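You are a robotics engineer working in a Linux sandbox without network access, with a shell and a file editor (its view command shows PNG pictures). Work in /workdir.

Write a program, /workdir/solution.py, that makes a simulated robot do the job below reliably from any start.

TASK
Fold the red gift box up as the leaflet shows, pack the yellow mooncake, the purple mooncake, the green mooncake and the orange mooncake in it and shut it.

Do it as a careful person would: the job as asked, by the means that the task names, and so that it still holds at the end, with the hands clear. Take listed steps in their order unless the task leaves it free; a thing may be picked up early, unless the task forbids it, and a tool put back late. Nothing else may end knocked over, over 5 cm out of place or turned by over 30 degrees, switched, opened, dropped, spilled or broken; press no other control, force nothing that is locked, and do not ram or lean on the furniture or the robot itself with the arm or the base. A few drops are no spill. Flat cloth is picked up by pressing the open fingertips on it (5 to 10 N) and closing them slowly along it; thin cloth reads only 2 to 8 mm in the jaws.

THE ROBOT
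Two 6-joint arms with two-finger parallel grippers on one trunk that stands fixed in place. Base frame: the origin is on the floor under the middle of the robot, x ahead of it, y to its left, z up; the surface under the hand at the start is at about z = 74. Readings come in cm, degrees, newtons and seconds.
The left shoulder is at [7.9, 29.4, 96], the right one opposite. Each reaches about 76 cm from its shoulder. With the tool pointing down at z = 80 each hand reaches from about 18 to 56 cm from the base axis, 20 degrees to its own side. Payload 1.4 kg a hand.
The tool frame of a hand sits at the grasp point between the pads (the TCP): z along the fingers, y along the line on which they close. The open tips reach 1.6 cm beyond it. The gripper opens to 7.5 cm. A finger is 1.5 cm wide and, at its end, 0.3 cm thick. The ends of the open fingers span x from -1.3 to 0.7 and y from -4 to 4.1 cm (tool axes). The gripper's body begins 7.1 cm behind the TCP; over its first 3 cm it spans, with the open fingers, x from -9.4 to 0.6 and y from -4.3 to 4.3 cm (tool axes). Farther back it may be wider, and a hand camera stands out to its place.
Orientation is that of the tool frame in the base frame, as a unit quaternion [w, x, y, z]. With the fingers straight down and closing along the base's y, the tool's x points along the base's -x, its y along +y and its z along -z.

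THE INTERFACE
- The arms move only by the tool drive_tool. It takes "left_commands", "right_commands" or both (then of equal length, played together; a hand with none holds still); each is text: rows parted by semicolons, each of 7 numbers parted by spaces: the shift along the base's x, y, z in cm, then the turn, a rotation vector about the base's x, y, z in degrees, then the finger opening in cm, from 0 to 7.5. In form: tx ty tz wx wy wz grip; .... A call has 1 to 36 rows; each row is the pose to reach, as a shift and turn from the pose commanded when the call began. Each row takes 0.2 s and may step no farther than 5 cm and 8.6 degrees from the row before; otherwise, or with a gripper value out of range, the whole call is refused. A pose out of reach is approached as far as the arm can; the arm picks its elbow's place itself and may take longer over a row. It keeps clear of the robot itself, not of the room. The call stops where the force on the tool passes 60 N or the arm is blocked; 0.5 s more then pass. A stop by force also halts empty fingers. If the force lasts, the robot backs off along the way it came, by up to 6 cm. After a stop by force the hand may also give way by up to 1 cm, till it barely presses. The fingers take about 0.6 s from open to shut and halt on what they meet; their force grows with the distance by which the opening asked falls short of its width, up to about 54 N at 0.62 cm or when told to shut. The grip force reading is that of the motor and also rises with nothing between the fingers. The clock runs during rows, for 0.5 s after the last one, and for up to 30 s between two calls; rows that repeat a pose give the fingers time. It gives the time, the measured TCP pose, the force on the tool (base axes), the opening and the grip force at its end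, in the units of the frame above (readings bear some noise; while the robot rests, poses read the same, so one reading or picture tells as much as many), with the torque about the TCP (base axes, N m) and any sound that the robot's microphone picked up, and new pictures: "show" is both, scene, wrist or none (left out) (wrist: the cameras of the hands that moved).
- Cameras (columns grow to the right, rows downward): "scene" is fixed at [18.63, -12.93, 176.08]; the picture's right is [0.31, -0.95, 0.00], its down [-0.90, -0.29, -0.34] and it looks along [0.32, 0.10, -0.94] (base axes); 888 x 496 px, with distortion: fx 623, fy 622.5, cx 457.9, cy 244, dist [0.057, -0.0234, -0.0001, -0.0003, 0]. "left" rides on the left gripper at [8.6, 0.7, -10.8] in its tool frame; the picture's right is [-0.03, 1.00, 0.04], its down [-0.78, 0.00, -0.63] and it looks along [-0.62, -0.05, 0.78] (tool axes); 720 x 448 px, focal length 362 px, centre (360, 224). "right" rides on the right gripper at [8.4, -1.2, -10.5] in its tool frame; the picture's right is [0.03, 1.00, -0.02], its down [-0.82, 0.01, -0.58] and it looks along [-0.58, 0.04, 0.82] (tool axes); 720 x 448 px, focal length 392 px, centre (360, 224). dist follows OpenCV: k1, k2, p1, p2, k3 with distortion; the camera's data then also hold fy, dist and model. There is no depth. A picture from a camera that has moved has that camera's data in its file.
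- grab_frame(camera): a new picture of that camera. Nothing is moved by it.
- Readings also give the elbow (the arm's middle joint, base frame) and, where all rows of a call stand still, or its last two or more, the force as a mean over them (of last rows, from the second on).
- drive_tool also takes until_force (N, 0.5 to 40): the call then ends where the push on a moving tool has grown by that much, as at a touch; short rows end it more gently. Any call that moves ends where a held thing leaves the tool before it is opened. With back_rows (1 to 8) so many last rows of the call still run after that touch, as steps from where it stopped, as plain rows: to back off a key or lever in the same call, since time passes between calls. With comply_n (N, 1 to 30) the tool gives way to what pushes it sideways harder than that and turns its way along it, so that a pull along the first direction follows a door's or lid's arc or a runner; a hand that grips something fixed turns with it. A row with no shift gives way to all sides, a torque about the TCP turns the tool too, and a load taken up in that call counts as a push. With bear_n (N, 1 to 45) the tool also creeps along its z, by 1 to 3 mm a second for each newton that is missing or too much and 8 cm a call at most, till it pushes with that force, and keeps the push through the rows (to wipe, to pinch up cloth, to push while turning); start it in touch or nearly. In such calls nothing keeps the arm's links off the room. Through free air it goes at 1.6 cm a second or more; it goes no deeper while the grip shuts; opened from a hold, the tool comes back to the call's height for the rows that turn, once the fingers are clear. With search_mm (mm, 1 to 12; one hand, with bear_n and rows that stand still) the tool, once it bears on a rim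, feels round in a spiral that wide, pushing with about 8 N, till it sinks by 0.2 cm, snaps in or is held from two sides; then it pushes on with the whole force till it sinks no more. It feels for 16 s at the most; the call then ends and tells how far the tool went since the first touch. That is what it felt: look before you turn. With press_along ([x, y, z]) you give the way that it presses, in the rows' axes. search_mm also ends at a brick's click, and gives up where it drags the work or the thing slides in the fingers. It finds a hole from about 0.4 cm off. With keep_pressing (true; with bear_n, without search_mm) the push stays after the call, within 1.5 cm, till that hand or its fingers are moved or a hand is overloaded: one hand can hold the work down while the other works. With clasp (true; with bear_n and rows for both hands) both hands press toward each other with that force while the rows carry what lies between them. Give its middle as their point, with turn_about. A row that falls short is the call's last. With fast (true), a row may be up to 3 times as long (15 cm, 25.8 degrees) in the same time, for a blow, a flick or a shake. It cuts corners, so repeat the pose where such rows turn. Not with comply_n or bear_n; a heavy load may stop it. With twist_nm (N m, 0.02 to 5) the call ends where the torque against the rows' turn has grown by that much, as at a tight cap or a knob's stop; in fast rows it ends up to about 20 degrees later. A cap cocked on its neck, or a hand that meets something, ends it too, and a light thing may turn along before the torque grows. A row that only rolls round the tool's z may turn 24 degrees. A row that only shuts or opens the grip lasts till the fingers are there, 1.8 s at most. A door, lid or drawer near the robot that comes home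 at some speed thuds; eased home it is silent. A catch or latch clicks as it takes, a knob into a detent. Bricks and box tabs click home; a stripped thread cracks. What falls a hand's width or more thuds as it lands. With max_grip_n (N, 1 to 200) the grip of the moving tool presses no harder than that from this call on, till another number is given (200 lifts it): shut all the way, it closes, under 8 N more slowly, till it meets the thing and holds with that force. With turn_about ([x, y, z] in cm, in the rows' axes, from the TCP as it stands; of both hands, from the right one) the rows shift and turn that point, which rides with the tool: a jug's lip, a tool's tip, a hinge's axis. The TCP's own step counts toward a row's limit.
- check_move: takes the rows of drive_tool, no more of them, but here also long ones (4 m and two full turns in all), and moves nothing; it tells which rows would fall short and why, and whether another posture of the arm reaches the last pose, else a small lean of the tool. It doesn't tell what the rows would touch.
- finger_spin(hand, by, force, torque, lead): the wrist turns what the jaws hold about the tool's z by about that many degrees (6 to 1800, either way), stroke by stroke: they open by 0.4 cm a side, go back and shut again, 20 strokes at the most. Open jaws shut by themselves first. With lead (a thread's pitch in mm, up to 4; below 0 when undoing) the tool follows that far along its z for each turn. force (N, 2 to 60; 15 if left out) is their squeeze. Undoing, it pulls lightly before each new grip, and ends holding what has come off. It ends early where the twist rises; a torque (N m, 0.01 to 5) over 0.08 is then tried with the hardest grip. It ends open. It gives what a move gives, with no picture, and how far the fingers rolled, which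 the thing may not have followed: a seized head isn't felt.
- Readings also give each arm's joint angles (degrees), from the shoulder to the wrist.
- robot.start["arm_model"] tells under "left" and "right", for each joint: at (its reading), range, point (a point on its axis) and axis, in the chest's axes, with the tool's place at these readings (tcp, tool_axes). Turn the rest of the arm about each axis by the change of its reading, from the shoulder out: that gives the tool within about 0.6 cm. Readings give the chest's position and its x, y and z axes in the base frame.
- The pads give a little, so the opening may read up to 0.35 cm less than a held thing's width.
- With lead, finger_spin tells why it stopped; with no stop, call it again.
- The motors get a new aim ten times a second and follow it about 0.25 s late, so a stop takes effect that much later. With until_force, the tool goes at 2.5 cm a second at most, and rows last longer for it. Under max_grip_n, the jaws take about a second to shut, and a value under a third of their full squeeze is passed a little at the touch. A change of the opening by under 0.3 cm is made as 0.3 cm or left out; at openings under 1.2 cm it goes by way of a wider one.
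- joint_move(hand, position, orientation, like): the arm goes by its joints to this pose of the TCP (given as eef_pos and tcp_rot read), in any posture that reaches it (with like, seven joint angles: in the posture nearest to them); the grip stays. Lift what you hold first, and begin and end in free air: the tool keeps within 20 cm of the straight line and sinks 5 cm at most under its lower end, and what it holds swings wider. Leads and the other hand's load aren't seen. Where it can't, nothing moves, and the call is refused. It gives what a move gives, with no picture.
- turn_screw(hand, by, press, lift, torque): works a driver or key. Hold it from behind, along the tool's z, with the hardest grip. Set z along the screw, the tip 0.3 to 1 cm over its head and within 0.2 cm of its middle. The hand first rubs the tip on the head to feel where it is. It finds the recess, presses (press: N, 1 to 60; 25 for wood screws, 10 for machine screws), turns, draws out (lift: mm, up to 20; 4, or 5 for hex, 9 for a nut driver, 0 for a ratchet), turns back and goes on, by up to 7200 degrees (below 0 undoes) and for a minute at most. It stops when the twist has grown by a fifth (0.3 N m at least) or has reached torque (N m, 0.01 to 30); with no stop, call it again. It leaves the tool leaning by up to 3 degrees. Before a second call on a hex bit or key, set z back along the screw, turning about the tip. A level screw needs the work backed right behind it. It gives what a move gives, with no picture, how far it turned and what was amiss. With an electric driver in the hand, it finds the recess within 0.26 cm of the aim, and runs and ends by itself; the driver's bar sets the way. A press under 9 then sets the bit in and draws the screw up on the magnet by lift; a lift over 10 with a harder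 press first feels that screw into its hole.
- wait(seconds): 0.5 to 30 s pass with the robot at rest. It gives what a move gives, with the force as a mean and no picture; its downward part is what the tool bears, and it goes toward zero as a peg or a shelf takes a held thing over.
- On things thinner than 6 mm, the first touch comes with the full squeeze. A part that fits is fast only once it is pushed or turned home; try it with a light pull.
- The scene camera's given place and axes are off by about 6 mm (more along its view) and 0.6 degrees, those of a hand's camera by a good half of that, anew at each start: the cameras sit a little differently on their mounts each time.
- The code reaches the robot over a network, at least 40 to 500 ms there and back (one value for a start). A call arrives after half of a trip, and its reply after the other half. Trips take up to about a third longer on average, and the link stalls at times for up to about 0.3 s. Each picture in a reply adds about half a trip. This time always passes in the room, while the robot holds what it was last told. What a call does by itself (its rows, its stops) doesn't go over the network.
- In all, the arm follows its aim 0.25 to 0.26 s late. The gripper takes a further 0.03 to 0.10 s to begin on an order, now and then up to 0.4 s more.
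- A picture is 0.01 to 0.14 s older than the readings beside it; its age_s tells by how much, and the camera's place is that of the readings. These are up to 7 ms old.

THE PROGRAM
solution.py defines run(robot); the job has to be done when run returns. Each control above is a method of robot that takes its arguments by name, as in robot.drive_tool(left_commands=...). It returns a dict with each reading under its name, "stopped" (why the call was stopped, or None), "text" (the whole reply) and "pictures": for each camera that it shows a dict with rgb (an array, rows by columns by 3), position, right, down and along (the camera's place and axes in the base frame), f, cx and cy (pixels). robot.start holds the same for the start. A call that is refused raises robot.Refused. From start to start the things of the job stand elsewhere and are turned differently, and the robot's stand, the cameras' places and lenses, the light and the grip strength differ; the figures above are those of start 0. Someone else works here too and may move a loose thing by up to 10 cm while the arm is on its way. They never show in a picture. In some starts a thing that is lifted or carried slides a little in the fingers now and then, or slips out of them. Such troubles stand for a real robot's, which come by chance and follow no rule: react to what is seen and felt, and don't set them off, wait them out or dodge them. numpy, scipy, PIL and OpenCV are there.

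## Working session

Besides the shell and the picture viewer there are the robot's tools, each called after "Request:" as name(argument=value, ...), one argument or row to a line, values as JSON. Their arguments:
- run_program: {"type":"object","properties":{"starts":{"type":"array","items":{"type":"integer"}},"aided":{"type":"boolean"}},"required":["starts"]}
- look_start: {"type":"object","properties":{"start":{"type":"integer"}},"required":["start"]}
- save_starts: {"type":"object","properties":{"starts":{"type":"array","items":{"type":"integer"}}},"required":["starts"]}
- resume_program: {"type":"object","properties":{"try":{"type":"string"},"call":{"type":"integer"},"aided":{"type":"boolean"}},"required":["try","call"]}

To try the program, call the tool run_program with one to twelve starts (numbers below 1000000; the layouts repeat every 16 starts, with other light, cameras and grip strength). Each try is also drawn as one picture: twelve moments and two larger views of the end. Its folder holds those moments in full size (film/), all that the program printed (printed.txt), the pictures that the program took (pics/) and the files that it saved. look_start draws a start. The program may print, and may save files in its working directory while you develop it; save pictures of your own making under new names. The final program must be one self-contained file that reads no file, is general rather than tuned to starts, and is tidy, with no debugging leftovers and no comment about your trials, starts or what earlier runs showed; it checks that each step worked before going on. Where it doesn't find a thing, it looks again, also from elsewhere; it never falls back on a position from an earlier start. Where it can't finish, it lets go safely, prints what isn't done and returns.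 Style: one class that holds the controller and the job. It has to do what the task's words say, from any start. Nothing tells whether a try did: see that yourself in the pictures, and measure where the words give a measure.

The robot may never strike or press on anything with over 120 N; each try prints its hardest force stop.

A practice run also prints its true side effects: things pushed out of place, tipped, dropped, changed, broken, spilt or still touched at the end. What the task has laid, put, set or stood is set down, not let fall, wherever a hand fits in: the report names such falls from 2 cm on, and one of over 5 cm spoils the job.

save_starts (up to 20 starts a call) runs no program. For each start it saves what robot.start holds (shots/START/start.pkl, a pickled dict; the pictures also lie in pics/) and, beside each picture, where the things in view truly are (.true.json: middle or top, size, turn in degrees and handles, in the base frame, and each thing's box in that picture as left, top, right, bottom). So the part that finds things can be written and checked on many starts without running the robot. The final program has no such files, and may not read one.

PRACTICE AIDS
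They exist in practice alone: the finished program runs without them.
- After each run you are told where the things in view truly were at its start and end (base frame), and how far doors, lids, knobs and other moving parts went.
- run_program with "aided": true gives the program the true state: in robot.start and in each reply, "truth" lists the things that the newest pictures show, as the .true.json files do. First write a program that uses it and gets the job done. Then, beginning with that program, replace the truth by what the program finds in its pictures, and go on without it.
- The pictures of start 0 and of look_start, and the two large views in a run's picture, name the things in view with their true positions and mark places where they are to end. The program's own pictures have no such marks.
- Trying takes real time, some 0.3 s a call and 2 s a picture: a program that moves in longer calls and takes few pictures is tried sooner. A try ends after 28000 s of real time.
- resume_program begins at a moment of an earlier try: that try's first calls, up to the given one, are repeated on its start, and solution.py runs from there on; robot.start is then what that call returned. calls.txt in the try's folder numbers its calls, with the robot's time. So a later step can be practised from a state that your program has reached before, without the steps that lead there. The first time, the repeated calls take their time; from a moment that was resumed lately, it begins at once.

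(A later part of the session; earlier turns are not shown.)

```bash
cd /workdir && cat src/d_job.py | head -c 29000
```

```text
    # ------------------------------------------------------------------------ handling

    def park(self, hand):
        self.travel(hand, Way((33, 34, 97), tool(0, 15), 7.5), WORLD)
        self.idle.add(hand)

    @staticmethod
    def gazing(axes, target, distance=30):
        """The waypoint from which the hand's camera has the target in clear view beside the open fingers."""
        return Way(target - axes @ (distance * np.array([-.42, 0, .9]) + (8.4, .8, -12.3)), axes, 7.5)

    def survey(self):
        """Finds the blank and learns, by looking at it from several sides, where the hands truly are."""
        views = [self.view(camera, picture) for camera, picture in self.robot.start['pictures'].items()]
        self.find_blank(views, range(-180, 180, 3))
        self.observe(views=views)
        self.find_leaflet(views)
        self.park('right')
        seen = []
        for hand in SIDE:
            views = []
            for yaw, ahead, inward, distance in ((-10, 20, 25, 30), (-65, 25, 0, 30), (-30, 25, -15, 34), (15, 10, 25, 34)):
                self.travel(hand, self.roomiest(hand, [
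                    self.gazing(tool(yaw - SIDE[hand] * self.state[3] - round_by, ahead, inward), (x, 3, 0), distance)
                    for x in (5, 10) for round_by in (0, 25, -25, 50)]))
                views.append(self.view(hand))
                self.observe(views=views[-1:])
            self.find_fingertips(views)
            self.travel(hand, Way((38, 30, 99), tool(-25, 30), 7.5), WORLD)
            seen.append(self.view(hand))
            self.park(hand)
        seen.append(self.view('scene'))
        if self.observe(views=seen[-1:]) < .5:
            raise Unfinished('the blank is not to be seen')
        self.find_leaflet(seen)
        self.table_front = self.on_table(self.obstacles('left')[0].data)[:, 0].min() + 2

    def hold_down(self, hand, at, axes, grip, force):
        """Pins the card to the table."""
        spot = np.array([*at, CARD])
        self.travel(hand, Way(spot + 4 * Z, axes, grip))
        self.move(hand, Way(spot + Z), Way(spot), Way(), Way(push=-force * Z), speed=1)
        self.holding.add(hand)

    def hold_floor(self, hand, wall=90):
        """Pins the box by its floor, clear of the lid up to this angle of the back wall."""
        ways = [Way(np.array([x, 3, CARD]), tool(yaw, ahead, inward), 0, -24 * Z) for x in (-1, -3) for ahead in (25, 35)
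                for yaw, inward in ((-45, 0), (-15, 0), (-50, -15), (-75, -15), (-75, -28), (-100, -28), (-100, 0))]
        way = self.roomiest(hand, ways, 4.5, angles={'back wall': wall})
        self.hold_down(hand, way.at[:2], way.axes, way.grip, 24)

    def slide_box(self, hand, goal):
        """Slides the box, which the hand holds, over the table to a place."""
        start, way = self.state[:4].copy(), Way(*self.tip(hand, self.aim[hand]))
        held = self.tip(hand)[0]
        span = goal[:3] + turn(Z * goal[3]) @ way.at - start[:3] - turn(Z * start[3]) @ way.at
        places = np.linspace(start, goal, 3 + int(np.linalg.norm(span) / .8 + abs(goal[3] - start[3]) / 3))
        self.play(hand, [(self.solve(hand, way, place), self.grip[hand], self.push[hand]) for place in places])
        self.state[:4] = goal + np.r_[(self.frame(hand, goal)[1] @ (self.tip(hand, place=goal)[0] - held))[:2], 0, 0]
        self.aim[hand] = self.motors(hand)
        self.expect(slide=2)

    def astride_flap(self, hand, flap, angle, grip=0, away=0):
        """The waypoint with the jaws astride a wing or the tuck of the raised lid."""
        x, y = (RIDGE + 2.2, 6.2) if flap == 'tuck flap' else (FLOOR_X + WALL + 4.5, LID_Y + 2.8)
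        spin, shift = self.posed(hand, flap, {flap: angle})
        return Way(spin @ (x, y + away, CARD / 2) + shift, spin @ turn(Y * 90) @ tool(-90, 72), grip)

    def take_flap(self, hand, flap):
        self.travel(hand, self.astride_flap(hand, flap, self.angle(flap), 4, 6))
        self.move(hand, self.astride_flap(hand, flap, self.angle(flap), 4), speed=1)
        self.settle(hand)
        self.squeeze(hand, 50)

    def slide_blank(self, hand, goal):
        wing = hand + ' lid wing'
        self.park(OTHER[hand])
        self.take_flap(hand, wing)
        self.slide_box(hand, goal)
        self.move(hand, Way(grip=3), Way(), self.astride_flap(hand, wing, self.angle(wing), 3, 6))
        self.inspect(hand, 'back wall')

    def slide_tray(self, hand, goal):
        self.park(OTHER[hand])
        self.hold_front(hand, 0)
        self.slide_box(hand, goal)
        self.inspect(hand, 'front wall')

    def let_go(self, hand, opening=2.6):
        """Eases the push, opens the jaws and draws the hand up and back."""
        at, axes = self.tip(hand)
        self.holding.discard(hand)
        self.move(hand, Way(push=0 * Z), Way(grip=max(self.width(hand), opening)), Way(), Way(at - 3 * axes[:, 2] + 5 * Z))
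        self.idle.add(hand)

    def lever(self, hand, panel, spot, length, axes, heading=0, most=48):
        """Bends a flat flap up: one finger pins the card at the crease, the other's pad lifts the edge.

        The spot on the crease and the axes are given in the box frame turned by `heading`, so that the flap points along Y."""
        place = self.state[:4] + (0, 0, 0, SIDE[hand] * heading)
        span, back = min(7.5, length + 1.6), -np.sign(axes[0, 0])
        edge = np.array([spot[0], spot[1] + length, 0])

        def tilted(angle, about, reach, **more):
            return Way(about + turn(X * angle) @ Y * reach, turn(X * angle) @ axes, **more)

        self.park(OTHER[hand])
        beside = tilted(-4.5, edge + .9 * Y, -span / 2, grip=span)
        self.travel(hand, beside._replace(at=beside.at + 4 * Z), place)
        self.move(hand, Way(beside.at + Z), speed=1, place=place)
        self.settle(hand)
        self.move(hand, Way(beside.at - .15 * Z), Way(), Way(push=-3 * Z), Way(beside.at + (0, -1.2, -.15), push=(0, -2, -3)),
                  speed=.4, place=place)
        edge[1] = self.tip(hand, place=place)[0][1] + span / 2
        self.move(hand, tilted(-4, edge, -span / 2, push=-5 * Z), Way(push=-26 * Z), place=place)
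        for step in range(1, 5):
            span -= .31
            rows = self.rows(hand, [tilted(step - 4.4, edge, -span / 2)] * 3, place=place)
            self.play(hand, rows + [(rows[-1][0], span, rows[-1][2])] * 3, max_grip_n=10)
        span = self.width(hand)
        rows = self.rows(hand, [tilted(angle, edge - span * Y + CARD * Z, span / 2) for angle in np.r_[0:4:.5, 5:most:9j]], place=place)
        self.play(hand, [(motors, self.grip[hand], push) for motors, _, push in rows])
        self.dwell(3)
        self.play(hand, [(self.aim[hand], span, -2 * Z)] * 2)
        at = self.tip(hand, place=place)[0]
        self.move(hand, Way(at + (.7 * back, .7, 1), grip=7.5, push=0 * Z), Way(at + (1.5 * back, 4, 5)), place=place)
        self.expect({panel: 18})
        self.inspect(hand, panel)

    def inspect(self, hand, *panels, otherwise=None):
        """Looks at these panels, from further sides too while their creases stay in doubt."""
        spin, shift = self.posed(hand, panels[0], {})
        target = spin[:, :2] @ (PANELS[panels[0]].outline.mean(0) * (1, SIDE[hand])) + shift
        distance, aheads = 32, (15, 0, 30, 45, 60)
        if target[2] > 6:
            target, distance, aheads = np.array([3, 1, min(target[2], 11)]), 37, (40, 25, 55)
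        for yaw, inward in ((-60, 0), (-20, 20), (-95, 0)):
            self.travel(hand, self.roomiest(hand, [self.gazing(tool(yaw, ahead, inward), target, distance) for ahead in aheads]))
            self.idle.add(hand)
            if self.observe(hand, 'scene', otherwise=otherwise) < SURE:
                self.refind()
            elif all(self.doubt[CREASE[name], CREASE[name]] < 16 for name in panels):
                break

    def refind(self):
        """Searches for a box that is not as expected, and sets it down again if it has rocked back."""
        hands = [hand for hand in SIDE if hand in self.idle]
        for hand in hands:
            self.travel(hand, self.gazing(tool(-55, 25), (42, 0, TABLE), 42), WORLD)
            self.idle.add(hand)
        views, state, doubt, results = [self.view(camera) for camera in (*hands, 'scene')], self.state, self.doubt, []
        for rock in (0, self.angle('back wall')):
            self.state, self.doubt = np.r_[state[:ROCK], rock], doubt.copy()
            self.find_blank(views, state[3] + np.arange(-45, 46, 3))
            self.expect({name: self.angle(name) for name in CREASE if abs(self.angle(name)) > 8 and name not in self.locked})
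            results.append((self.observe(views=views), self.state, self.doubt))
        share, self.state, self.doubt = max(results, key=lambda result: result[0])
        if share < SURE:
            self.state, self.doubt = state, doubt
            raise Unfinished('the box is not to be made out')
        if self.state[ROCK] > 10:
            arc = [Way(FLOOR_X * X + turn(Y * rock) @ (-7, 3, CARD), tool(-70, 25, 15), 0)
                   for rock in np.linspace(self.state[ROCK] + 20, 0, 9)]
            self.travel('left', arc[0])
            self.move('left', *arc, speed=.6)
            self.state[ROCK] = 0
            self.let_go('left')
            self.expect(slide=2)

    def squeeze(self, hand, force, opening=0):
        self.play(hand, [(self.aim[hand], opening, self.push[hand])] * 5, max_grip_n=force)

    def dwell(self, seconds=5):
        """Gives a bent crease the time to set."""
        self.take(self.robot.wait(seconds=seconds))

    def posed(self, hand, panel, angles):
        """The turn and the shift of a panel at these crease angles, in the terms of the hand's waypoints."""
        mirror = np.array([1, SIDE[hand], 1])
        spin, shift = (part[NAMES.index(panel)] for part in panel_frames(np.r_[WORLD, self.bent(angles)[4:]]))
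        return mirror[:, None] * spin * mirror, shift * mirror

    def hooked(self, hand, panel, edge, angles, axes, force=0, gap=0, grip=2.5):
        """The waypoint at which the pad of the hindmost finger bears a panel's edge, and later its tip the face."""
        spin, shift = self.posed(hand, panel, angles)
        out = np.cross(Z, PANELS[panel].axis) * (1, SIDE[hand], 1)
        spoke, face = spin @ out, spin[:, 2]
        on_pad = spoke @ out > -axes[:, 2] @ out
        forward = -np.sign(axes[:, 1] @ out) * axes[:, 1]
        pad = np.cross(forward, np.cross(out, Z)) if on_pad else spoke
        depth = np.interp(spoke @ out, (.25, .7), (1.2, 2))
        at = spin @ (*edge, 0) + shift - depth * pad - (gap + .1) * face + forward * grip / 2
        return Way(at, axes, grip, (force * face - 2 * (spoke[2] < .6) * spoke) * (gap <= 0))

    def against(self, hand, panel, spot, angle, axes, gap=0):
        """The waypoint at which the shut fingers hold a panel at an angle, near a spot of its outside."""
        index, (_, pivot, hinge, outline) = NAMES.index(panel), PANELS[panel]
        mirror = np.array([1, SIDE[hand], 1])
        spin, shift = (part[index] for part in panel_frames(np.r_[WORLD, self.bent({panel: angle})[4:]]))
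        spin, spot = mirror[:, None] * spin, np.array([*spot, 0]) * mirror
        edges = FINGER_EDGES @ axes.T @ spin
        level = edges[FINGER_EDGES[:, 2] == 0]
        weights = np.exp(5 * level[:, 2])
        tip = spot - weights @ level / weights.sum()
        edges += tip
        over = (BOUNDS[index, :, :2] @ edges[:, :2].T < BOUNDS[index, :, 2:]).all(0)
        tip[2] -= edges[over, 2].max(initial=0) + gap
        strain = max(0, angle - max(self.angle(panel), set_after(angle))) * (gap <= 0)
        force = SPRING * np.ptp(outline @ hinge[:2]) * strain / np.cross(hinge, spot - pivot)[2]
        return Way(spin @ tip + shift * mirror, axes, 0, force * spin[:, 2])

    @staticmethod
    def spread(way, grip):
        """The waypoint with the jaws open and the inner finger where the shut ones were."""
        return way._replace(at=way.at + way.axes[:, 1] * grip / 2, grip=grip)

    @staticmethod
    def on_wing(lid, wing, out, grip, wall=None):
        """The waypoint with the jaws astride a wing, for these slopes of the lid, the wing and the back wall."""
        wall = lid if wall is None else wall
        rise, face = turn(-Y * lid)[:, ::2].T
        spoke, across = cos(wing) * Y + sin(wing) * face, sin(wing) * Y - cos(wing) * face
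        along = -cos(12) * spoke + sin(12) * rise
        at = ((FLOOR_X, LID_Y, CARD / 2) + turn(-Y * wall) @ X * WALL + 6.5 * rise + out * spoke
              - across * (grip - CARD) / 2)
        return Way(at, np.array([np.cross(across, along), across, along]).T, grip, face * wall / 30)

    def on_side_flap(self, slope, out, grip):
        way = self.on_wing(0, slope, out, grip)
        return way._replace(at=way.at + (-19, FLOOR_Y + WALL + WALL_TOP - LID_Y, 0))

    def bend_side_flap(self, hand):
        flap = hand + ' inner wall'
        self.bend(flap, 10, lambda: self.lever(hand, flap, (.3, FLOOR_Y + WALL + WALL_TOP), FLAP - WALL - WALL_TOP, tool(0, 25)))

    def drag_blank(self, hand, goal):
        """Draws the flat blank to a place by the end of a side flap."""
        self.bend_side_flap(hand)
        under = self.on_side_flap(37, 0, 4.5)
        self.travel(hand, under._replace(at=under.at + 8 * Y + 3 * Z))
        self.move(hand, Way(under.at + 7.5 * Y + .4 * Z), speed=.7)
        self.settle(hand)
        self.move(hand, Way(under.at + 3.8 * Y + .4 * Z), Way(self.on_side_flap(37, 0, 1.5).at + 3.6 * Y + .6 * Z, grip=1.5),
                  self.on_side_flap(37, 3.6, CARD), speed=.5)
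        self.squeeze(hand, 50)
        self.slide_box(hand, self.state[:4] - 2.5 * np.r_[turn(Z * self.leaflet[3]) @ X, 0])
        self.slide_box(hand, goal)
        self.move(hand, self.on_side_flap(37, 4, 2.5), Way(), Way(self.tip(hand)[0] + (0, 4, 1.5)))
        self.inspect(hand, 'back wall')

    def lift_back_wall(self, hand):
        """Lifts the lid, and the back wall with it, by one of its wings."""
        helper, wing = OTHER[hand], hand + ' lid wing'
        if self.angle(wing) < 15:
            self.lever(hand, wing, (20, LID_Y), WING, tool(0, 28))
        under = self.on_wing(0, 37, 0, 4.5)
        self.travel(hand, under._replace(at=under.at + 7.5 * Y + 3 * Z))
        self.hold_floor(helper)
        self.move(hand, Way(under.at + 7 * Y + .4 * Z), Way(under.at + 4.5 * Y + .4 * Z),
                  self.on_wing(0, 37, 3.5, 4.5), self.on_wing(0, 40, 1.8, 3), self.on_wing(0, 42, 1.8, CARD), speed=.7)
        self.squeeze(hand, 25)
        for part in np.linspace(0, 1, 13)[1:].reshape(3, 4):
            self.move(hand, *(self.on_wing(78 * t, 42, 1.8, 0, 95 * t) for t in part), speed=1)
        self.dwell()
        self.move(hand, Way(grip=3, push=0 * Z), self.on_wing(50, 35, 2.5, 3)._replace(push=0 * Z), Way(self.on_wing(50, 30, 8, 3).at))
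        self.expect({wing: 25, 'back wall': 40})
        self.inspect(hand, 'back wall', wing)
        self.let_go(helper)

    def push_back_wall(self, hand, angle=112):
        """Reaches in behind the half-raised back wall and folds it beyond upright."""
        helper, start = OTHER[hand], self.angle('back wall')

        def behind(angle, gap=0):
            way = self.against(hand, 'back wall', (11.6, 7), angle, tool(0, 0, 60), gap=gap)
            return self.spread(way, 3 * (angle < 85 and not gap))

        entry = np.array([14, 8, 2.1]) if start < 45 else behind(start, 1.5).at
        self.hold_floor(helper, angle)
        self.travel(hand, Way(entry + (0, 10, 3), behind(0).axes, 3))
        self.move(hand, Way(entry + 8 * Y), Way(entry))
        self.move(hand, *map(behind, np.linspace(max(50, start), angle, 12)), speed=.7)
        self.dwell(8)
        self.move(hand, *(behind(a, .3) for a in np.linspace(angle, set_after(angle) - 10, 8)))
        self.move(hand, Way(self.tip(hand)[0] + (1, 11, 2)))
        self.expect({'back wall': set_after(angle)})
        self.inspect(hand, 'back wall')

    def push_front_wall(self, hand, angle=144):
        """Takes the edge of the front wall on a finger's pad and folds the wall over."""
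        helper, axes = OTHER[hand], tool(-90, 22, -30)
        self.bend('front wall', 10, lambda: self.lever(hand, 'front wall', (3.5, FLOOR_X), WALL, tool(180, 25), 90, 42))

        def behind(angle, gap=0):
            force = min(angle / 17, 4.3)
            return self.hooked(hand, 'front wall', (-FLOOR_X - WALL, 3.5), {'front wall': angle}, axes, force, gap, 6 - min(angle, 60) / 60)

        start = self.angle('front wall')
        first = behind(start, .1)
        first.at[2] = max(first.at[2], 2)
        self.travel(hand, first._replace(at=first.at + (-2.2, 0, 3)))
        self.move(hand, Way(first.at - 2.2 * X), speed=.7)
        self.settle(hand)
        self.hold_down(helper, (3.8, 7), tool(-90, 27, -5), 3.5, 30)
        self.move(hand, first, speed=.7)
        self.follow(hand, map(behind, np.linspace(start + 8, angle, 16)))
        self.dwell(8)
        self.move(hand, *(behind(a, .5) for a in np.linspace(angle - 10, 70, 5)))
        self.move(hand, Way(self.tip(hand)[0] + (-1, 0, 4)))
        self.expect({'front wall': 80, 'left front ear': 0, 'right front ear': 0})
        self.inspect(hand, 'front wall')
        self.let_go(helper)

    def steady(self, hand, hold, panel):
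        """Has the other hand take hold of the box, unless it has one, and looks how the panel lies then."""
        if OTHER[hand] not in self.holding:
            self.expect()
            self.inspect(hand, panel)
            hold(OTHER[hand])
            self.expect()
            self.inspect(hand, panel)

    def fold_ear(self, hand, wall, angle=150):
        """Turns an ear of a standing wall in, and so far beyond that it stays along the floor's edge."""
        ear, end = f'{hand} {wall} ear', END[wall]

        def behind(angle, gap=0):
            axes = tool(np.clip((angle - 35) / 2, 0, 50), 0, 55) if end > 0 else tool(-85, 48, np.interp(angle, (50, 140), (-22, 15)))
            return self.against(hand, ear, (9.5 * end, EAR_Y + 4.2), angle, axes, gap)

        self.steady(hand, self.hold_front, ear)
        start = min(self.angle(ear), 0) - 10 * (end < 0)
        first = behind(start, 1.2)
        self.travel(hand, first._replace(at=first.at + (0, 4, 3)))
        self.move(hand, Way(first.at + ((0, 3.6, 0) if end > 0 else (-1, 5, 0))), first)
        self.follow(hand, map(behind, np.arange(angle, start + 10, -14)[::-1]))
        self.dwell()
        self.move(hand, *(behind(a, .3) for a in np.linspace(angle - 10, 60, 6)))
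        self.move(hand, Way(self.tip(hand)[0] + (0, 2, 4)))
        self.expect({ear: set_after(angle)})
        self.inspect(hand, ear)

    def astride_ear(self, hand, wall, fold=90, grip=0):
        ear = hand + ' back ear'
        spin, shift = self.posed(hand, ear, {'back wall': wall, ear: fold})
        return Way(spin @ (9.5, EAR_Y + 3.5, CARD / 2) + shift, tool(0, wall - 44), grip)

    def hold_ear(self, hand):
        """Pinches the back wall's folded ear, the handle by which the wall is righted and the box held."""
        way = self.astride_ear(hand, self.angle('back wall'), self.angle(hand + ' back ear'), 3)
        self.travel(hand, way._replace(at=way.at - 5.5 * way.axes[:, 2]))
        self.move(hand, way, speed=1)
        self.settle(hand)
        self.squeeze(hand, 50)
        self.holding.add(hand)
        self.lower_ear(hand, 72)

    def lower_ear(self, hand, wall):
        """Turns the back wall to an angle by the ear that the hand holds."""
        (at, axes), hinge, start = self.tip(hand), PANELS['back wall'].pivot, self.angle('back wall')
        for angle in np.linspace(start, wall, 3)[1:]:
            spin = turn(Y * (start - angle))
            self.move(hand, Way(hinge + spin @ (at - hinge), spin @ axes, 0, (30 - angle) / 7 * Z), speed=.5)
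        self.expect({'back wall': wall, hand + ' back ear': 90}, 1, 5)

    def hold_front(self, hand, force=18):
        """Pins the box at the foot of the front wall, which the jaws hold a little short of upright."""
        def astride(angle, height, grip):
            spin, shift = self.posed(hand, 'front wall', {'front wall': angle})
            return Way(spin @ (-FLOOR_X - height, 4.8, CARD / 2) + shift, tool(-90, 20, angle - 90), grip)

        start = self.angle('front wall')
        self.travel(hand, astride(start, 8.5, 3.5))
        self.move(hand, astride(start, 5, 3.5), astride(84, 2, 3), speed=1)
        self.settle(hand)
        self.move(hand, astride(84, 1.2, 1.5), speed=.5)
        self.squeeze(hand, 30)
        self.move(hand, astride(84, .3, 0), Way(push=-force * Z))
        self.holding.add(hand)
        self.expect({'front wall': 84}, 1, 3)

    def raise_side(self, hand):
        """Stands a side wall up by the edge of its inner half."""
        chain = [f'{hand} {name}' for name in SIDE_WALL]
        self.steady(hand, self.hold_wall if self.locked else self.hold_front, chain[2])
        start = [self.angle(name) for name in chain]

        def lifted(angle, gap=0):
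            angles = dict(zip(chain, np.maximum(start, (angle, angle / 6, 20 * (angle > 5)))))
            return self.hooked(hand, chain[2], (-1, FLOOR_Y + FLAP), angles, tool(0, 22, 32), angle / 90, gap, 4)

        first = lifted(0)
        first.at[2] = max(first.at[2], 1.3)
        self.travel(hand, Way(first.at + (0, 2.2, 3), first.axes, first.grip))
        self.move(hand, Way(first.at + 2.2 * Y), speed=.7)
        self.settle(hand)
        self.move(hand, first, Way(), Way(), *map(lifted, range(10, 91, 10)), speed=.7)
        self.dwell()
        self.move(hand, *(lifted(angle, .6) for angle in range(80, 39, -10)))
        self.move(hand, Way(self.tip(hand)[0] + (0, 2, 4)))
        self.expect({chain[0]: 55, chain[2]: 20})
        self.inspect(hand, chain[0], chain[2])

    def roll_side(self, hand):
        """Rolls a side wall's inner half over the ears with one finger while the other holds the outer half."""
        chain = [f'{hand} {name}' for name in SIDE_WALL]
        start = [self.angle(name) for name in chain]

        def rolled(outer, bend, lean, gap=0):
            bend = max(bend, start[1] + start[2] - 10)
            top = max(bend / 3, bend - 90)
            spin, shift = self.posed(hand, chain[2], dict(zip(chain, (outer, top, bend - top))))
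            at = spin @ (np.interp(bend, (30, 110), (.5, 2.8)), FLOOR_Y + FLAP - 1.5, -.2 - gap) + shift
            across = (.2 + gap + (FLOOR_Y - at[1]) * sin(outer) + at[2] * cos(outer)) / sin(outer + lean)
            return self.spread(Way(at, tool(0, 45, lean), push=-3 * Z * (bend > 100)), across if bend > outer + 7 else 6)

        first = rolled(start[0], start[1] + start[2], 40, 1.5)
        self.travel(hand, first._replace(at=first.at + (0, 2, 2)))
        self.move(hand, first)
        self.settle(hand)
        self.move(hand, rolled(55, 15, 40), rolled(60, 20, 40), rolled(70, 25, 40), rolled(82, 28, 40), rolled(86, 50, 40), speed=.7)
        for bend, lean in ((70, 36), (90, 30), (110, 24), (135, 18), (155, 10), (170, 0)):
            self.move(hand, rolled(88, bend, lean), speed=.5, max_grip_n=10)
            if bend == 110 and hand == self.first:
                self.lower_ear(OTHER[hand], 91)
        self.squeeze(hand, 10)
        self.squeeze(hand, 40)
        self.holding.add(hand)
        self.expect(dict(zip(chain, (90, 58, 122))), 1, 2)

    def seat_tabs(self, hand):
        """Presses the rolled wall down with the palm while the inner finger alone holds its tabs over the slots."""
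        def bearing_down(force, outward=0, gap=0):
            axes = tool(0, 47) @ turn(-X * .7 * outward)
            return Way((-3.4, 9.4, WALL + 2 * CARD + gap) - axes @ HEEL, axes, 2.2, outward * Y - force * Z)

        self.clicks, self.contact[hand] = 0, HEEL
        self.move(OTHER[hand], Way(push=-20 * Z))
        for outward in (8, 10, 7, 11, 9):
            self.move(hand, bearing_down(0, outward, .7), Way(), Way(), Way(), speed=.4)
            for force in (6, 14, 22, 30):
                if not self.clicks:
                    self.move(hand, bearing_down(force, outward), speed=.4)
                    self.dwell(1.5)
            if self.clicks:
                self.move(hand, bearing_down(34, 5))
                self.dwell(4)
            self.move(hand, bearing_down(15), bearing_down(0), bearing_down(0, 0, .6))
            self.squeeze(hand, 40)
            if self.clicks:
                break
        self.move(OTHER[hand], Way(push=0 * Z))
        return self.clicks > 0

    def hold_wall(self, hand):
        """Pins the finished tray by its side wall, in front of the wing."""
        way = Way(np.array([-1.5, EAR_Y, 3.9]), tool(0, 46), 3)
        self.travel(hand, way._replace(at=way.at + (-2, 0, 4.5)))
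        self.move(hand, way, speed=1)
        self.settle(hand)
        self.squeeze(hand, 50)
        self.move(hand, Way(push=-16 * Z))
        self.holding.add(hand)

    def twist(self, hand, flap, most):
        """Pinches a flap of the raised lid and turns it to an angle."""
        rest = max(0, set_after(most))
        self.steady(hand, self.hold_wall if self.locked else self.hold_floor, 'lid')
        self.take_flap(hand, flap)
        self.move(hand, *(self.astride_flap(hand, flap, angle) for angle in np.linspace(self.angle(flap), most, 9)), speed=.7)
        self.dwell()
        self.move(hand, *(self.astride_flap(hand, flap, angle) for angle in np.linspace(most, rest, 4)))
        self.move(hand, Way(grip=3), Way(), self.astride_flap(hand, flap, rest, 3, 6))
        self.expect({flap: rest})
        self.inspect(hand, flap, 'lid')

    def fold_wing(self, hand):
        """Turns a wing round onto the lid and presses it flat there, so that it springs back only to upright."""
        wing = hand + ' lid wing'
        self.bend(wing, 45, lambda: self.twist(hand, wing, 104))
        self.steady(hand, self.hold_wall, 'lid')
        spin, shift = self.posed(hand, 'lid', {})
        crease = spin @ (FLOOR_X + WALL + 4.8, LID_Y, 0) + shift

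        def sweeping(before, beside, grip, push=(0, 0)):
            return self.spread(Way(crease + (-before, beside, 0), tool(-90, 71), push=-np.array([*push, 0])), grip)

        self.travel(hand, sweeping(3.3, 6.5, 5.2))
        self.move(hand, sweeping(3.3, 3, 5.2))
        self.follow(hand, [sweeping(3.7, 1, 5.2, (.8, 2.5)), sweeping(3.7, 0, 5.2, (.2, 3)),
                           sweeping(3.5, -1.3, 4.6, (0, 3)), sweeping(2.7, -2.4, 3, (0, 3))])
        self.move(hand, sweeping(1.2, -3.1, 1.3, (0, 1.5)), speed=.6, max_grip_n=50)
        self.dwell(10)
        self.move(hand, sweeping(3, -2.5, 4), sweeping(3.7, 0, 5), sweeping(3.7, 6, 5))
        self.expect({wing: 100})
        self.inspect(hand, wing)

    def hold_rim(self, hand):
        """Pins the tray by the top of its side wall, from outside the sweep of the lid."""
        way = Way(np.array([-3.8, 9.45, WALL + .8]), tool(-90, 60), 3)
        self.travel(hand, way._replace(at=way.at + (0, 2, 3)))
        self.move(hand, Way(way.at + .7 * Z), speed=.7)
        self.settle(hand)
        self.move(hand, Way(way.at - .2 * Z), Way(), Way(push=-20 * Z), speed=.4)
        self.holding.add(hand)

    def astride_ridge(self, hand, lid, tuck, gap=0):
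        """The waypoint with one fingertip on the tuck and, once the lid is low enough, the other on the lid."""
        angles, points, faces = {'lid': lid, 'tuck flap': tuck, 'back wall': 90}, [], []
        for panel, x in (('tuck flap', 3.2), ('lid', -2.3)):
            spin, shift = self.posed(hand, panel, angles)
            points.append(spin @ (RIDGE + x, -1, -.2) + shift)
            faces.append(spin[:, 2])
        span = points[1] - points[0]
        axes = tool(-90, np.interp(lid, (0, 45), (42, 20)), -max(-8, bearing(span[0], span[2])))
        way = Way(points[0] - gap * axes[:, 2], axes, push=(faces[0] * (tuck - 45) / 14 + faces[1] * lid / 30) * (gap <= 0))
        return self.spread(way, np.linalg.norm(span))

    def shut_lid(self, hand):
        """Lowers the lid, bends the tuck in behind the front wall and presses the lid home."""
        def pressing(lid, force, lean=0):
            spin, shift = self.posed(hand, 'lid', {'lid': lid, 'back wall': 90})
            axes, grip = tool(-90, 20, -lean), 4.6 - lean / 55
            return Way(spin @ (RIDGE - 2.3, -1, -.2) + shift - axes[:, 1] * grip / 2, axes, grip, force * spin[:, 2])

        self.steady(hand, self.hold_rim, 'lid')
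        lid, tuck = self.angle('lid'), self.angle('tuck flap')
        path = np.r_[np.linspace((lid, tuck), (52, 68), 8), np.linspace((52, 75), (55, 114), 7), np.linspace((57, 114), (72, 106), 6)]
        self.travel(hand, self.astride_ridge(hand, lid, tuck, 2))
        self.move(hand, self.astride_ridge(hand, lid, tuck, .2), speed=.6)
        self.steer(hand, [self.astride_ridge(hand, *angles) for angles in path]
  
```

```bash
cd /workdir && cat src/d_job.py | tail -c +29001
```

```text
                 + [pressing(lid, 4, lean) for lid, lean in ((76, 38), (80, 27), (83, 17), (86, 8), (88, 0), (90, 0))])
        self.move(hand, pressing(91, 15))
        self.dwell(10)
        self.let_go(hand)
        self.expect({'lid': 90, 'tuck flap': 90}, spread=8)
        self.inspect(hand, 'lid', otherwise={'lid': 55, 'tuck flap': 55})
```

```bash
cd /workdir && cat src/e_cake.py; cat dev.py | cut -c1-260; cat rp.py | cut -c1-260
```

```text
    # ------------------------------------------------------------------------ the mooncakes

    def on_table(self, points):
        """Points in the frame of the leaflet, which stands square at the back of the table."""
        return (points - self.leaflet[:3]) @ turn(Z * self.leaflet[3])

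    @staticmethod
    def nearer_hand(place):
        return 'left' if place[1] > 0 else 'right'

    def sight(self, name, view, ruled_out):
        """The place in a view that looks most like this cake and is not known to be something else."""
        lowest, highest = CAKE_HUES[name]
        for square in self.squares(view, np.array([40, 0, self.state[2]]), 75, .35, [self.cake_size - .1], range(0, 90, 15)):
            back, side, _ = self.on_table(square.place[:3])
            if (self.table_front - 10 < back < 25 * (abs(side) > LEAFLET_HALF + 12) and abs(side) < TABLE_HALF
                    and lowest < square.hue < highest
                    and all(np.linalg.norm(square.place[:2] - other[:2]) > 4 for other in [*self.cakes.values(), *ruled_out])):
                return square.place

    def measure(self, view, place):
        """Fits a square block to the edges near a place; gives nothing unless it is the block of a cake."""
        pose, chance = self.camera_pose(self.state, view), np.random.default_rng(0)
        image = np.log(view.picture['rgb'].astype(np.float32) + 15)
        unit = np.array([(x, y, z) for z in (1, 0) for x, y in ((.5, -.5), (.5, .5), (-.5, .5), (-.5, -.5))])
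        starts, ends = np.r_[0:8, 0:4], np.array([1, 2, 3, 0, 5, 6, 7, 4, 4, 5, 6, 7])

        def corners(blocks):
            x, y, heading, size, height = blocks.T[..., None]
            u, v = size * unit[:, 0], size * unit[:, 1]
            return np.stack([x + u * cos(heading) - v * sin(heading), y + u * sin(heading) + v * cos(heading),
                             place[2] + height * unit[:, 2]], -1)

        def rate(blocks, reach):
            points = corners(blocks)
            facing = ((points[:, :4] - points[:, [3, 0, 1, 2]]) * (pose[0] - points[:, :4])).sum(2) > 0
            pixels = project(view.picture, pose, points)
            along = pixels[:, ends] - pixels[:, starts]
            length = np.linalg.norm(along, axis=2) + 1e-6
            normal = (along[..., ::-1] * (reach, -reach) / length[..., None])[:, :, None]
            line = pixels[:, starts, None] + along[:, :, None] * np.linspace(.08, .92, 8)[:, None]
            smooth = cv2.GaussianBlur(image, (0, 0), reach / 2)
            one, other, free = (sample(plane, spots.reshape(len(blocks), -1, 2)).reshape(len(blocks), 12, 8, -1)
                                for plane, spots in ((smooth, line + normal), (smooth, line - normal), (view.free, line)))
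            step = ((one - other) * (free > 0)).mean(2)
            step = np.linalg.norm(2 * step - 1.3 * step.mean(2, keepdims=True), axis=2)
            weight = np.c_[facing | True, facing, (facing != np.roll(facing, 1, 1)) / 2]
            return (weight * step / (step + .25)).sum(1) / weight.sum(1)

        blocks = np.c_[place[:2] + chance.uniform(-2.5, 2.5, (9000, 2)), chance.uniform(0, 90, 9000),
                       np.tile((self.cake_size, CAKE_HEIGHT), (9000, 1))]
        for reach in (5, 4, 3, 2.5, 2, 1.6, 1.4, 1.2):
            scores = rate(blocks, reach)
            best = blocks[np.argsort(-scores)[:int(3 * reach ** 2)]]
            blocks = best[chance.integers(len(best), size=1500)] + chance.normal(size=(1500, 5)) * (1, 1, 15, .8, .4) * reach / 30
            blocks[:, 3:] = np.clip(blocks[:, 3:], (4.9, 2.1), (6.2, 2.8))
        x, y, heading, size, _ = best[0]
        top = corners(best[:1])[0, :4]
        colour = np.median(sample(view.picture['rgb'], project(view.picture, pose, (.78 * top + .22 * top.mean(0))[None])), 1)
        hue, saturation, _ = cv2.cvtColor(colour[None].astype(np.float32), cv2.COLOR_RGB2HSV)[0, 0]
        if scores.max() > .52 and 13 < hue < 342 and saturation > .15:
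            return Square(scores.max(), np.array([x, y, place[2], place[3] + wrap(heading - place[3], 90)]), size, hue)

    def look_at(self, place, aheads=(20, 35, 5, 50)):
        """A view of a place on the table from above."""
        hand = self.nearer_hand(place)
        frame = np.r_[place[:3], bearing(*(place[:3] - shoulder(hand))[:2])]
        ways = [self.gazing(tool(yaw, ahead), 0 * Z, distance) for distance in (28, 36) for ahead in aheads for yaw in (0, -40, 40)]
        self.travel(hand, self.roomiest(hand, ways, place=frame), frame)
        self.idle.add(hand)
        return self.view(hand)

    def locate(self, name):
        """Finds a cake from close by: where it lay last, else where a camera shows it, else by a search."""
        hint, ruled_out = self.cakes.pop(name, None), []
        search = [self.leaflet[:3] + turn(Z * self.leaflet[3]) @ (back, k * side, 0)
                  for back, side in ((-33, 34), (-14, 28), (-20, 42), (-33, 10)) for k in (1, -1)]
        for _ in range(30):
            hint = self.sight(name, self.view('scene'), ruled_out) if hint is None else hint
            if hint is None and not search:
                break
            view = self.look_at(search.pop(0) if hint is None else hint)
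            if hint is not None:
                cake = self.measure(view, hint)
                if cake:
                    self.sizes_seen.append(cake.size)
                    self.cakes[name], self.cake_size = cake.place, np.percentile(self.sizes_seen, 25)
                    return
                ruled_out.append(hint)
            hint = self.sight(name, view, ruled_out)
        raise Unfinished(f'the {name} mooncake is not to be found')

    def grasps(self, aheads):
        """Waypoints with the jaws astride a cake, in the cake's frame."""
        return [Way(turn(Z * yaw) @ (min(.3, (25 - ahead) / 30), 0, .7), tool(yaw, ahead), 7.5)
                for ahead in aheads for yaw in (0, 90, -90, 180)]

    def close_in(self, hand, way, place):
        """Brings the jaws over a cake and finds it from there; its size in the picture tells how far off it is."""
        for _ in range(3):
            self.travel(hand, way._replace(at=way.at + 3 * (Z - way.axes[:, 2])), place)
            self.settle(hand)
            self.idle.add(hand)
            view = self.view(hand)
            cake = self.measure(view, place)
            if not cake or abs(cake.place[3] - place[3]) > 10:
                return None
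            eye = self.camera_pose(self.state, view)[0]
            aimed, place = place, np.r_[eye + (cake.place[:3] - eye) * self.cake_size / cake.size, cake.place[3]]
            if np.linalg.norm(place[:2] - aimed[:2]) < 1.5:
                return place

    def pick(self, name, aheads):
        """Takes a cake gently and lifts it; tells the hand, and its pose in the frame of the cake."""
        for _ in range(5):
            self.locate(name)
            place = self.cakes.pop(name)
            hand = self.nearer_hand(place)
            way = self.roomiest(hand, self.grasps(aheads), 3.5, place)
            self.cakes[name] = place
            place = self.close_in(hand, way, place)
            if place is None:
                continue
            self.move(hand, way._replace(at=way.at + 2.6 * Z), place=place, speed=1)
            self.settle(hand)
            self.move(hand, way, place=place, speed=.7)
            self.squeeze(hand, CAKE_GRIP)
            self.squeeze(hand, CAKE_GRIP)
            held = Way(*self.tip(hand, place=place))
            self.move(hand, Way(way.at + 4 * Z), place=place, speed=.7)
            if self.holds_cake(hand):
                quarter = turn(-Z * 90 * round(bearing(*held.axes[:2, 1]) / 90 - 1))
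                del self.cakes[name]
                self.idle.discard(hand)
                self.carried[hand] = name, held, place
                return hand, Way(quarter @ held.at, quarter @ held.axes)
            self.move(hand, Way(grip=7.5))
        raise Unfinished(f'the {name} mooncake cannot be picked up')

    def holds_cake(self, hand):
        return abs(self.width(hand) - self.cake_size) < .7

    def put(self, hand, held, place, height, short=0):
        """Sets the cake down, `short` of its place, and slides it home; tells whether it was held to the end."""
        name = self.carried[hand][0]
        self.travel(hand, held._replace(at=held.at + (-short, 0, height)), place)
        self.settle(hand)
        kept = self.holds_cake(hand)
        if kept:
            self.move(hand, Way(held.at + (-short, 0, .5)), place=place, speed=.7)
            self.settle(hand)
            home = held.at + .4 * X * (short > 0)
            self.move(hand, Way(home + .3 * Z), Way(), Way(home - .1 * Z), Way(), place=place, speed=.3)
            self.move(hand, Way(grip=self.width(hand) + .9), Way(), Way(), place=place)
            self.move(hand, Way(held.at + (-short, 0, height + 1)), place=place, speed=1)
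        del self.carried[hand]
        self.move(hand, Way(grip=7.5))
        self.cakes[name] = place
        self.idle.add(hand)
        return kept

    def ease(self, place, aheads):
        """How freely a cake at this place can be taken with the fingers at each of these slopes."""
        hand = self.nearer_hand(place)
        obstacles = self.obstacles(hand)
        return min(max(self.room(hand, way, obstacles, 3.5, place) for way in self.grasps([ahead])) for ahead in aheads)

    @staticmethod
    def clear_by(place, boxes):
        """How far a place lies outside the room that the hands need around the box at any of its places."""
        x, y, _ = np.array([(place[:3] - box[:3]) @ turn(Z * box[3]) for box in boxes]).T
        return np.max([np.abs(y) - 36, -21 - x, x - 36], 0).min()

    def set_aside(self, name, boxes):
        """Moves a cake to where it is out of the way and easy to take up again."""
        for _ in range(4):
            start = self.cakes.pop(name)
            for hand in SIDE:
                self.park(hand)
            if self.clear_by(start, boxes) > -1.5 and self.ease(start, SLOPES) > 0:
                self.cakes[name] = start
                return
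            spots = []
            for back, side in np.mgrid[self.table_front + 6:5:2, -52:53:2].reshape(2, -1).T:
                at = self.leaflet[:3] + turn(Z * self.leaflet[3]) @ (back, side, 0)
                hand = self.nearer_hand(at)
                out = (at - shoulder(hand))[:2]
                gap = min([np.linalg.norm(at - other[:3]) for other in self.cakes.values()])
                cost = (4 * max(0, -self.clear_by(at, boxes)) + 20 * max(0, 11 - gap) + abs(np.linalg.norm(out) - 42) / 4
                        + max(0, abs(side) - 46) + 100 * (hand != self.nearer_hand(start))
                        + 10 * max(0, self.table_front + 4 + abs(side) / 10 - back))
                spots.append((cost, *at, bearing(*out)))
            spot = max((np.array(spot[1:]) for spot in sorted(spots)[:20]), key=lambda spot: min(.5, self.ease(spot, SLOPES)))
            self.cakes[name] = start
            self.put(*self.pick(name, (25, 12, 40, 0, 52)), spot, 4)
            self.locate(name)

    def lies_at(self, place):
        """Looks whether the top of a cake, not red card, shows at a place in the box."""
        view = self.look_at(place, (5, 20))
        spots = np.array([(x, y, CAKE_HEIGHT) for x in (0, 1, 2) for y in (-2, -1, 0, 1, 2)]) @ turn(Z * place[3]).T + place[:3]
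        colours = sample(view.picture['rgb'], project(view.picture, self.camera_pose(self.state, view), spots[None]))
        hues = cv2.cvtColor(colours.astype(np.float32), cv2.COLOR_RGB2HSV)[0, :, 0]
        return ((13 < hues) & (hues < 342)).mean() > .5

    def pack(self, name, end, side):
        """Lays a cake into a quarter of the box, as far back as it goes, so that the tuck finds room in front."""
        hand, held = self.pick(name, [SLOPES[end > 0]])
        size = self.cake_size
        self.expect()
        self.inspect(OTHER[hand], 'front wall')
        x = FLOOR_X - CARD / 2 - size * (1 - end / 2)
        place = np.r_[self.state[:3] + turn(Z * self.state[3]) @ (x, side * (size / 2 + .9), CARD), self.state[3]]
        if self.put(hand, held, place, WALL + 1.5, 1.2 if end > 0 else FLOOR_X - CARD / 2 - size) and self.lies_at(place):
            self.packed.add(name)
from job import *
import pickle,time,os,sys,traceback,shutil
np.set_printoptions(suppress=True,linewidth=220,precision=1)
def fm(v): return ','.join('%.1f'%x for x in v)
def ab(n): return ''.join(x[0] for x in n.split()) if n!='lid' else 'lid'
class Spy:
    def __init__(s,robot,job): s.robot=robot;s.job=job;s.start=robot.start;s.Refused=robot.Refused
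    def __getattr__(s,n):
        f=getattr(s.robot,n)
        def g(**k):
            s.job.n+=1;r=f(**k);s.job.note(r);return r
        return g
class Dev(GiftBoxJob):
    def __init__(s,robot):
        s.n=0;s.T={};s.fresh={};s.f=open('log.txt','w');s.nobs=0
        super().__init__(Spy(robot,s));s.note(robot.start);shutil.copy('/workdir/job.py','job_used.py')
    def log(s,*a): print(*a,file=s.f,flush=True)
    def note(s,r):
        for e in r.get('truth') or []:
            n=e['name'].replace('red gift box ','');s.T[n]=e;s.fresh[n]=s.n
        ex={k:v for k,v in r.items() if not k.startswith(('left_','right_','chest','stopped in')) and 'allow a turn' not in k and k not in('text','t','truth','pictures','arm_model') and v}
        if ex: s.log('   !!',ex)
        elif re.search('click|thud|crack|sound|heard',r.get('text','')): s.log('   !! snd',re.findall('.{0,30}(?:click|thud|crack).{0,30}',r['text']))
    def tru(s,since,changed=False):
        o=[];last=s.__dict__.setdefault('last',{})
        for n,e in s.T.items():
            if s.fresh[n]<since: continue
            if 'now' in e: v='%s=%.0f'%(ab(n),e['now']);key=np.array([e['now']/2.])
            elif n=='red gift box': v='box(%.1f %.1f %.1f %d t%d)'%(*e['centre'],e['yaw']+90,e['tilt']);key=np.r_[np.array(e['centre'])*4,e['yaw']/1.5,e['tilt']/1.5]
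            elif 'cake' in n and 'red gift box' in s.T and np.linalg.norm(np.subtract(e['centre'],s.T['red gift box']['centre']))<8 and n.split()[0] not in [c[0] for c in s.carried.values()]:
                b=s.T['red gift box'];p=np.subtract(e['centre'],b['centre'])@turn(Z*(b['yaw']+90));v='%s[%.1f %.1f %.1f]'%(n[:3],*p);key=np.r_[p*1.5,0,0]
            elif 'cake' in n: v='%s(%.1f %.1f %.1f %d t%d)'%(n[:3],*e['centre'],e['yaw'],e['tilt']);key=np.r_[np.array(e['centre'])*4,e['yaw']/2,e['tilt']/2]
            else: continue
            if n not in last or np.abs(key-last[n]).max()>=1:
                if n in last or 'now' not in e or abs(e['now'])>2: o.append(v)
                last[n]=key
        return ' '.join(o)
    def play(s,hand,rws,**k):
        rows={hand:rws}
        who=[f.name for f in traceback.extract_stack() if f.name not in('play','move','<lambda>')][-1];info=[]
        for h,R in rows.items():
            ob=s.obstacles(h);c=np.min([s.clearance(h,m,g,ob,0 if who=='travel' else 9) for m,g,_ in R[::2]+R[-1:]],0);M=np.array([m for m,_,_ in R])
            lim=''.join(str(i+1) for i in np.flatnonzero(((M<=LOWEST+.01)|(M>=HIGHEST-.01)).any(0)))
            info.append(' '.join('%s:%.1f'%(n,v) for n,v in zip(('arm','card','table','trunk','leaf'),c) if v<(.5 if n!='card' or who=='travel' else -9))+(' LIM'+lim if lim else ''))
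        try: super().play(hand,rws,**k)
        finally:
            for h,i in zip(rows,info):
                open('joints.txt','a').write(' '.join(map(str,[s.n,who,h,*s.aim[h].round(2),*s.motors(h).round(2),*s.drag[h].round(2),*s.push[h].round(1)]))+'\n')
                p=s.tip(h)[0];e=p-s.tip(h,s.aim[h])[0];t=s.tru(s.n);dull=who in('travel','let_up','hold_down') and not i and not t and np.abs(e).max()<1.3
                s.log('%s%3d %s'%('.' if dull else ' ',s.n,who[:9]),h[0],fm(p),'e',fm(e),'w%.1f'%s.width(h),'F%.1f'%np.linalg.norm(s.push[h]) if who=='follow' else '',i,t)
    def view(s,*a):
        v=super().view(*a);t=s.tru(s.n)
        if t: s.log(' %3d view'%s.n,t)
        return v
    def observe(s,*cams,views=(),**kw):
        n0=s.n;views=list(views)+[s.view(c) for c in cams];t=time.process_time()
        pickle.dump(dict(state=s.state.copy(),doubt=s.doubt.copy(),T={k:v for k,v in s.T.items() if s.fresh[k]>=n0},reading={k:v for k,v in s.reading.items() if k!='pictures'},cakes=s.cakes,red_level=s.red_level,
            views=[(v.camera,dict(v.picture,rgb=cv2.imencode('.jpg',v.picture['rgb'],[1,97,cv2.IMWRITE_JPEG_SAMPLING_FACTOR,cv2.IMWRITE_JPEG_SAMPLING_FACTOR_444])[1])) for v in views]),open('obs%03d.pkl'%s.n,'wb'))
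        r=super().observe(views=views,**kw);b=s.T.get('red gift box');sd=np.sqrt(np.diag(s.doubt))
        d=s.state[:4]-(np.r_[b['centre'][:2],b['centre'][2]-.15,b['yaw']+90] if b else 0)
        s.log(' %3d OBS %s %.2f'%(s.n,''.join(v.camera[0] for v in views),r),fm(d),*['%s=%.0f%s%s'%(ab(n),s.angle(n),'?' if sd[i]>4 else '','(%.0f)'%s.T[n]['now'] if s.fresh.get(n,-1)>=n0 and abs(s.T[n]['now']-s.angle(n))>3 else '') for n,i in CREASE.items() i
        s.mark()
        return r
    def go(s,steps,resume=None):
        if resume:
            d=pickle.load(open('/workdir/runs/%s/at%03d.pkl'%resume,'rb'));d.pop('T');d.pop('fresh');s.__dict__.update(d)
            if len(s.state)<87: s.state=np.r_[s.state,0];s.doubt=np.pad(s.doubt,(0,1));s.doubt[-1,-1]=1e-4
        for st in steps:
            s.log('==',st,'from call',s.n,'t',s.reading['t'])
            try: exec(st,globals(),dict(s=s))
            except Exception: s.log('EXC',repr(sys.exc_info()[1]),[(f.name,f.lineno) for f in traceback.extract_tb(sys.exc_info()[2])][2:]);break
            s.mark()
        s.last={};s.log('END',s.n,'t%d'%s.reading['t'],s.tru(0))
    def refind(s):
        s.log('NOTE refind',s.n);super().refind()
    def mark(s):
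        pickle.dump({k:v for k,v in s.__dict__.items() if k not in('robot','f','reading')},open('at%03d.pkl'%s.n,'wb'))
    def measure(s,view,place):
        r=super().measure(view,place);T=[(np.linalg.norm(place[:2]-e['centre'][:2]),k,e) for k,e in s.T.items() if 'cake' in k]
        if T: d,k,e=min(T,key=lambda t:t[0]);s.log(' %3d MEAS'%s.n,k[:3],'d%.1f'%d,'%.2f err %s y%.0f sz%.1f h%d'%(r.score,fm(r.place[:2]-e['centre'][:2]),wrap(r.place[3]-e['yaw'],90),r.size-e['size'][0],r.hue) if r else 'NONE')
        return r
    def lies_at(s,place):
        r=super().lies_at(place)
        if not r: s.log('NOTE not in box',s.n)
        return r
    def until(s,aim,done,action,*a):
        k=[]
        def act():
            s.log('--',aim,s.n,'AGAIN%d'%len(k) if k else '');s.mark();k.append(1)
            try: return action()
            except Unfinished as e: s.log('NOTE',s.n,str(e)[:90]);raise
        super().until(aim,done,act,*a)
    def wall(s,h,tag):
        o,t,i=[s.T[h+' '+n]['now'] for n in SIDE_WALL]
        s.log('  W',tag,'w%.2f'%s.width(h),o,t,'Y%.3f'%(9.8+6.3*cos(o)+.7*cos(o+t)+6.4*cos(o+t+i)),'z%.3f'%(6.3*sin(o)+.7*sin(o+t)+6.4*sin(o+t+i)-.15*abs(cos(o+t+i))),s.T[h+' back ear']['now'],s.T['red gift box']['tilt'],s.clicks or '')
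    def dwell(s,*a):
        super().dwell(*a);f=sys._getframe(1)
        if f.f_code.co_name=='seat_tabs' and s.T: s.wall(f.f_locals['hand'],fm(s.push[f.f_locals['hand']]))
    def snap(s,h,name,target,half=40):
        v=s.view(h);P=s.frame(h)[0]+s.frame(h)[1]@target;px=project(v.picture,s.camera_pose(s.state,v),P)
        im=cv2.getRectSubPix(v.picture['rgb'],(3*half,2*half),tuple(map(float,px)))
        cv2.imwrite(name+'.png',cv2.resize(im,(600,400),interpolation=cv2.INTER_CUBIC)[...,::-1])
ALL='s.survey();s.make_room();s.fold_end_walls();s.fold_ears();s.fold_side_walls();s.pack_cakes();s.fold_lid_flaps();s.close_box()'
"compact report of the last (or given) batch"
import sys,glob,re,os
n=sys.argv[1] if len(sys.argv)>1 else sorted(os.listdir('runs'))[-1][:3]
for d in sorted(glob.glob('runs/%s*'%n),key=lambda d:int(d.split('start')[1])):
    print('##',d[5:]);step=''
    if not os.path.exists(d+'/log.txt'): continue
    k=0
    for l in open(d+'/log.txt'):
        l=re.sub(' +',' ',l.strip());w=l.split()
        if l.startswith('=='): step=w[1][2:12]+'@'+w[4];continue
        if ' OBS ' in l:
            e=[float(x) for x in w[4].split(',')];bad=[m[0] for m in re.finditer(r'\w+=(-?\d+)\??\((-?\d+)\)',l) if abs(int(m[1])-int(m[2]))>14]
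            if float(w[3])>.6 and not bad and max(map(abs,e[:3]))<1.5 and abs((e[3]+180)%360-180)<3.5: continue
            l=' '.join(w[:5]+bad)
        elif 'click' in l: continue
        elif l.startswith('!!'): l=re.sub(r"hand out of reach, approached as far as the arm can|; the commanded pose.*|[{}']|row \d+:? ?",'',l)[:100]
        elif not re.search('AGAIN|EXC|^END|NONE|NOTE',l): continue
        k+=1
        if k<14 or re.match('EXC|END',l): print(' ',step,l[:330 if l[:3]=='END' else 200]);step=''
```

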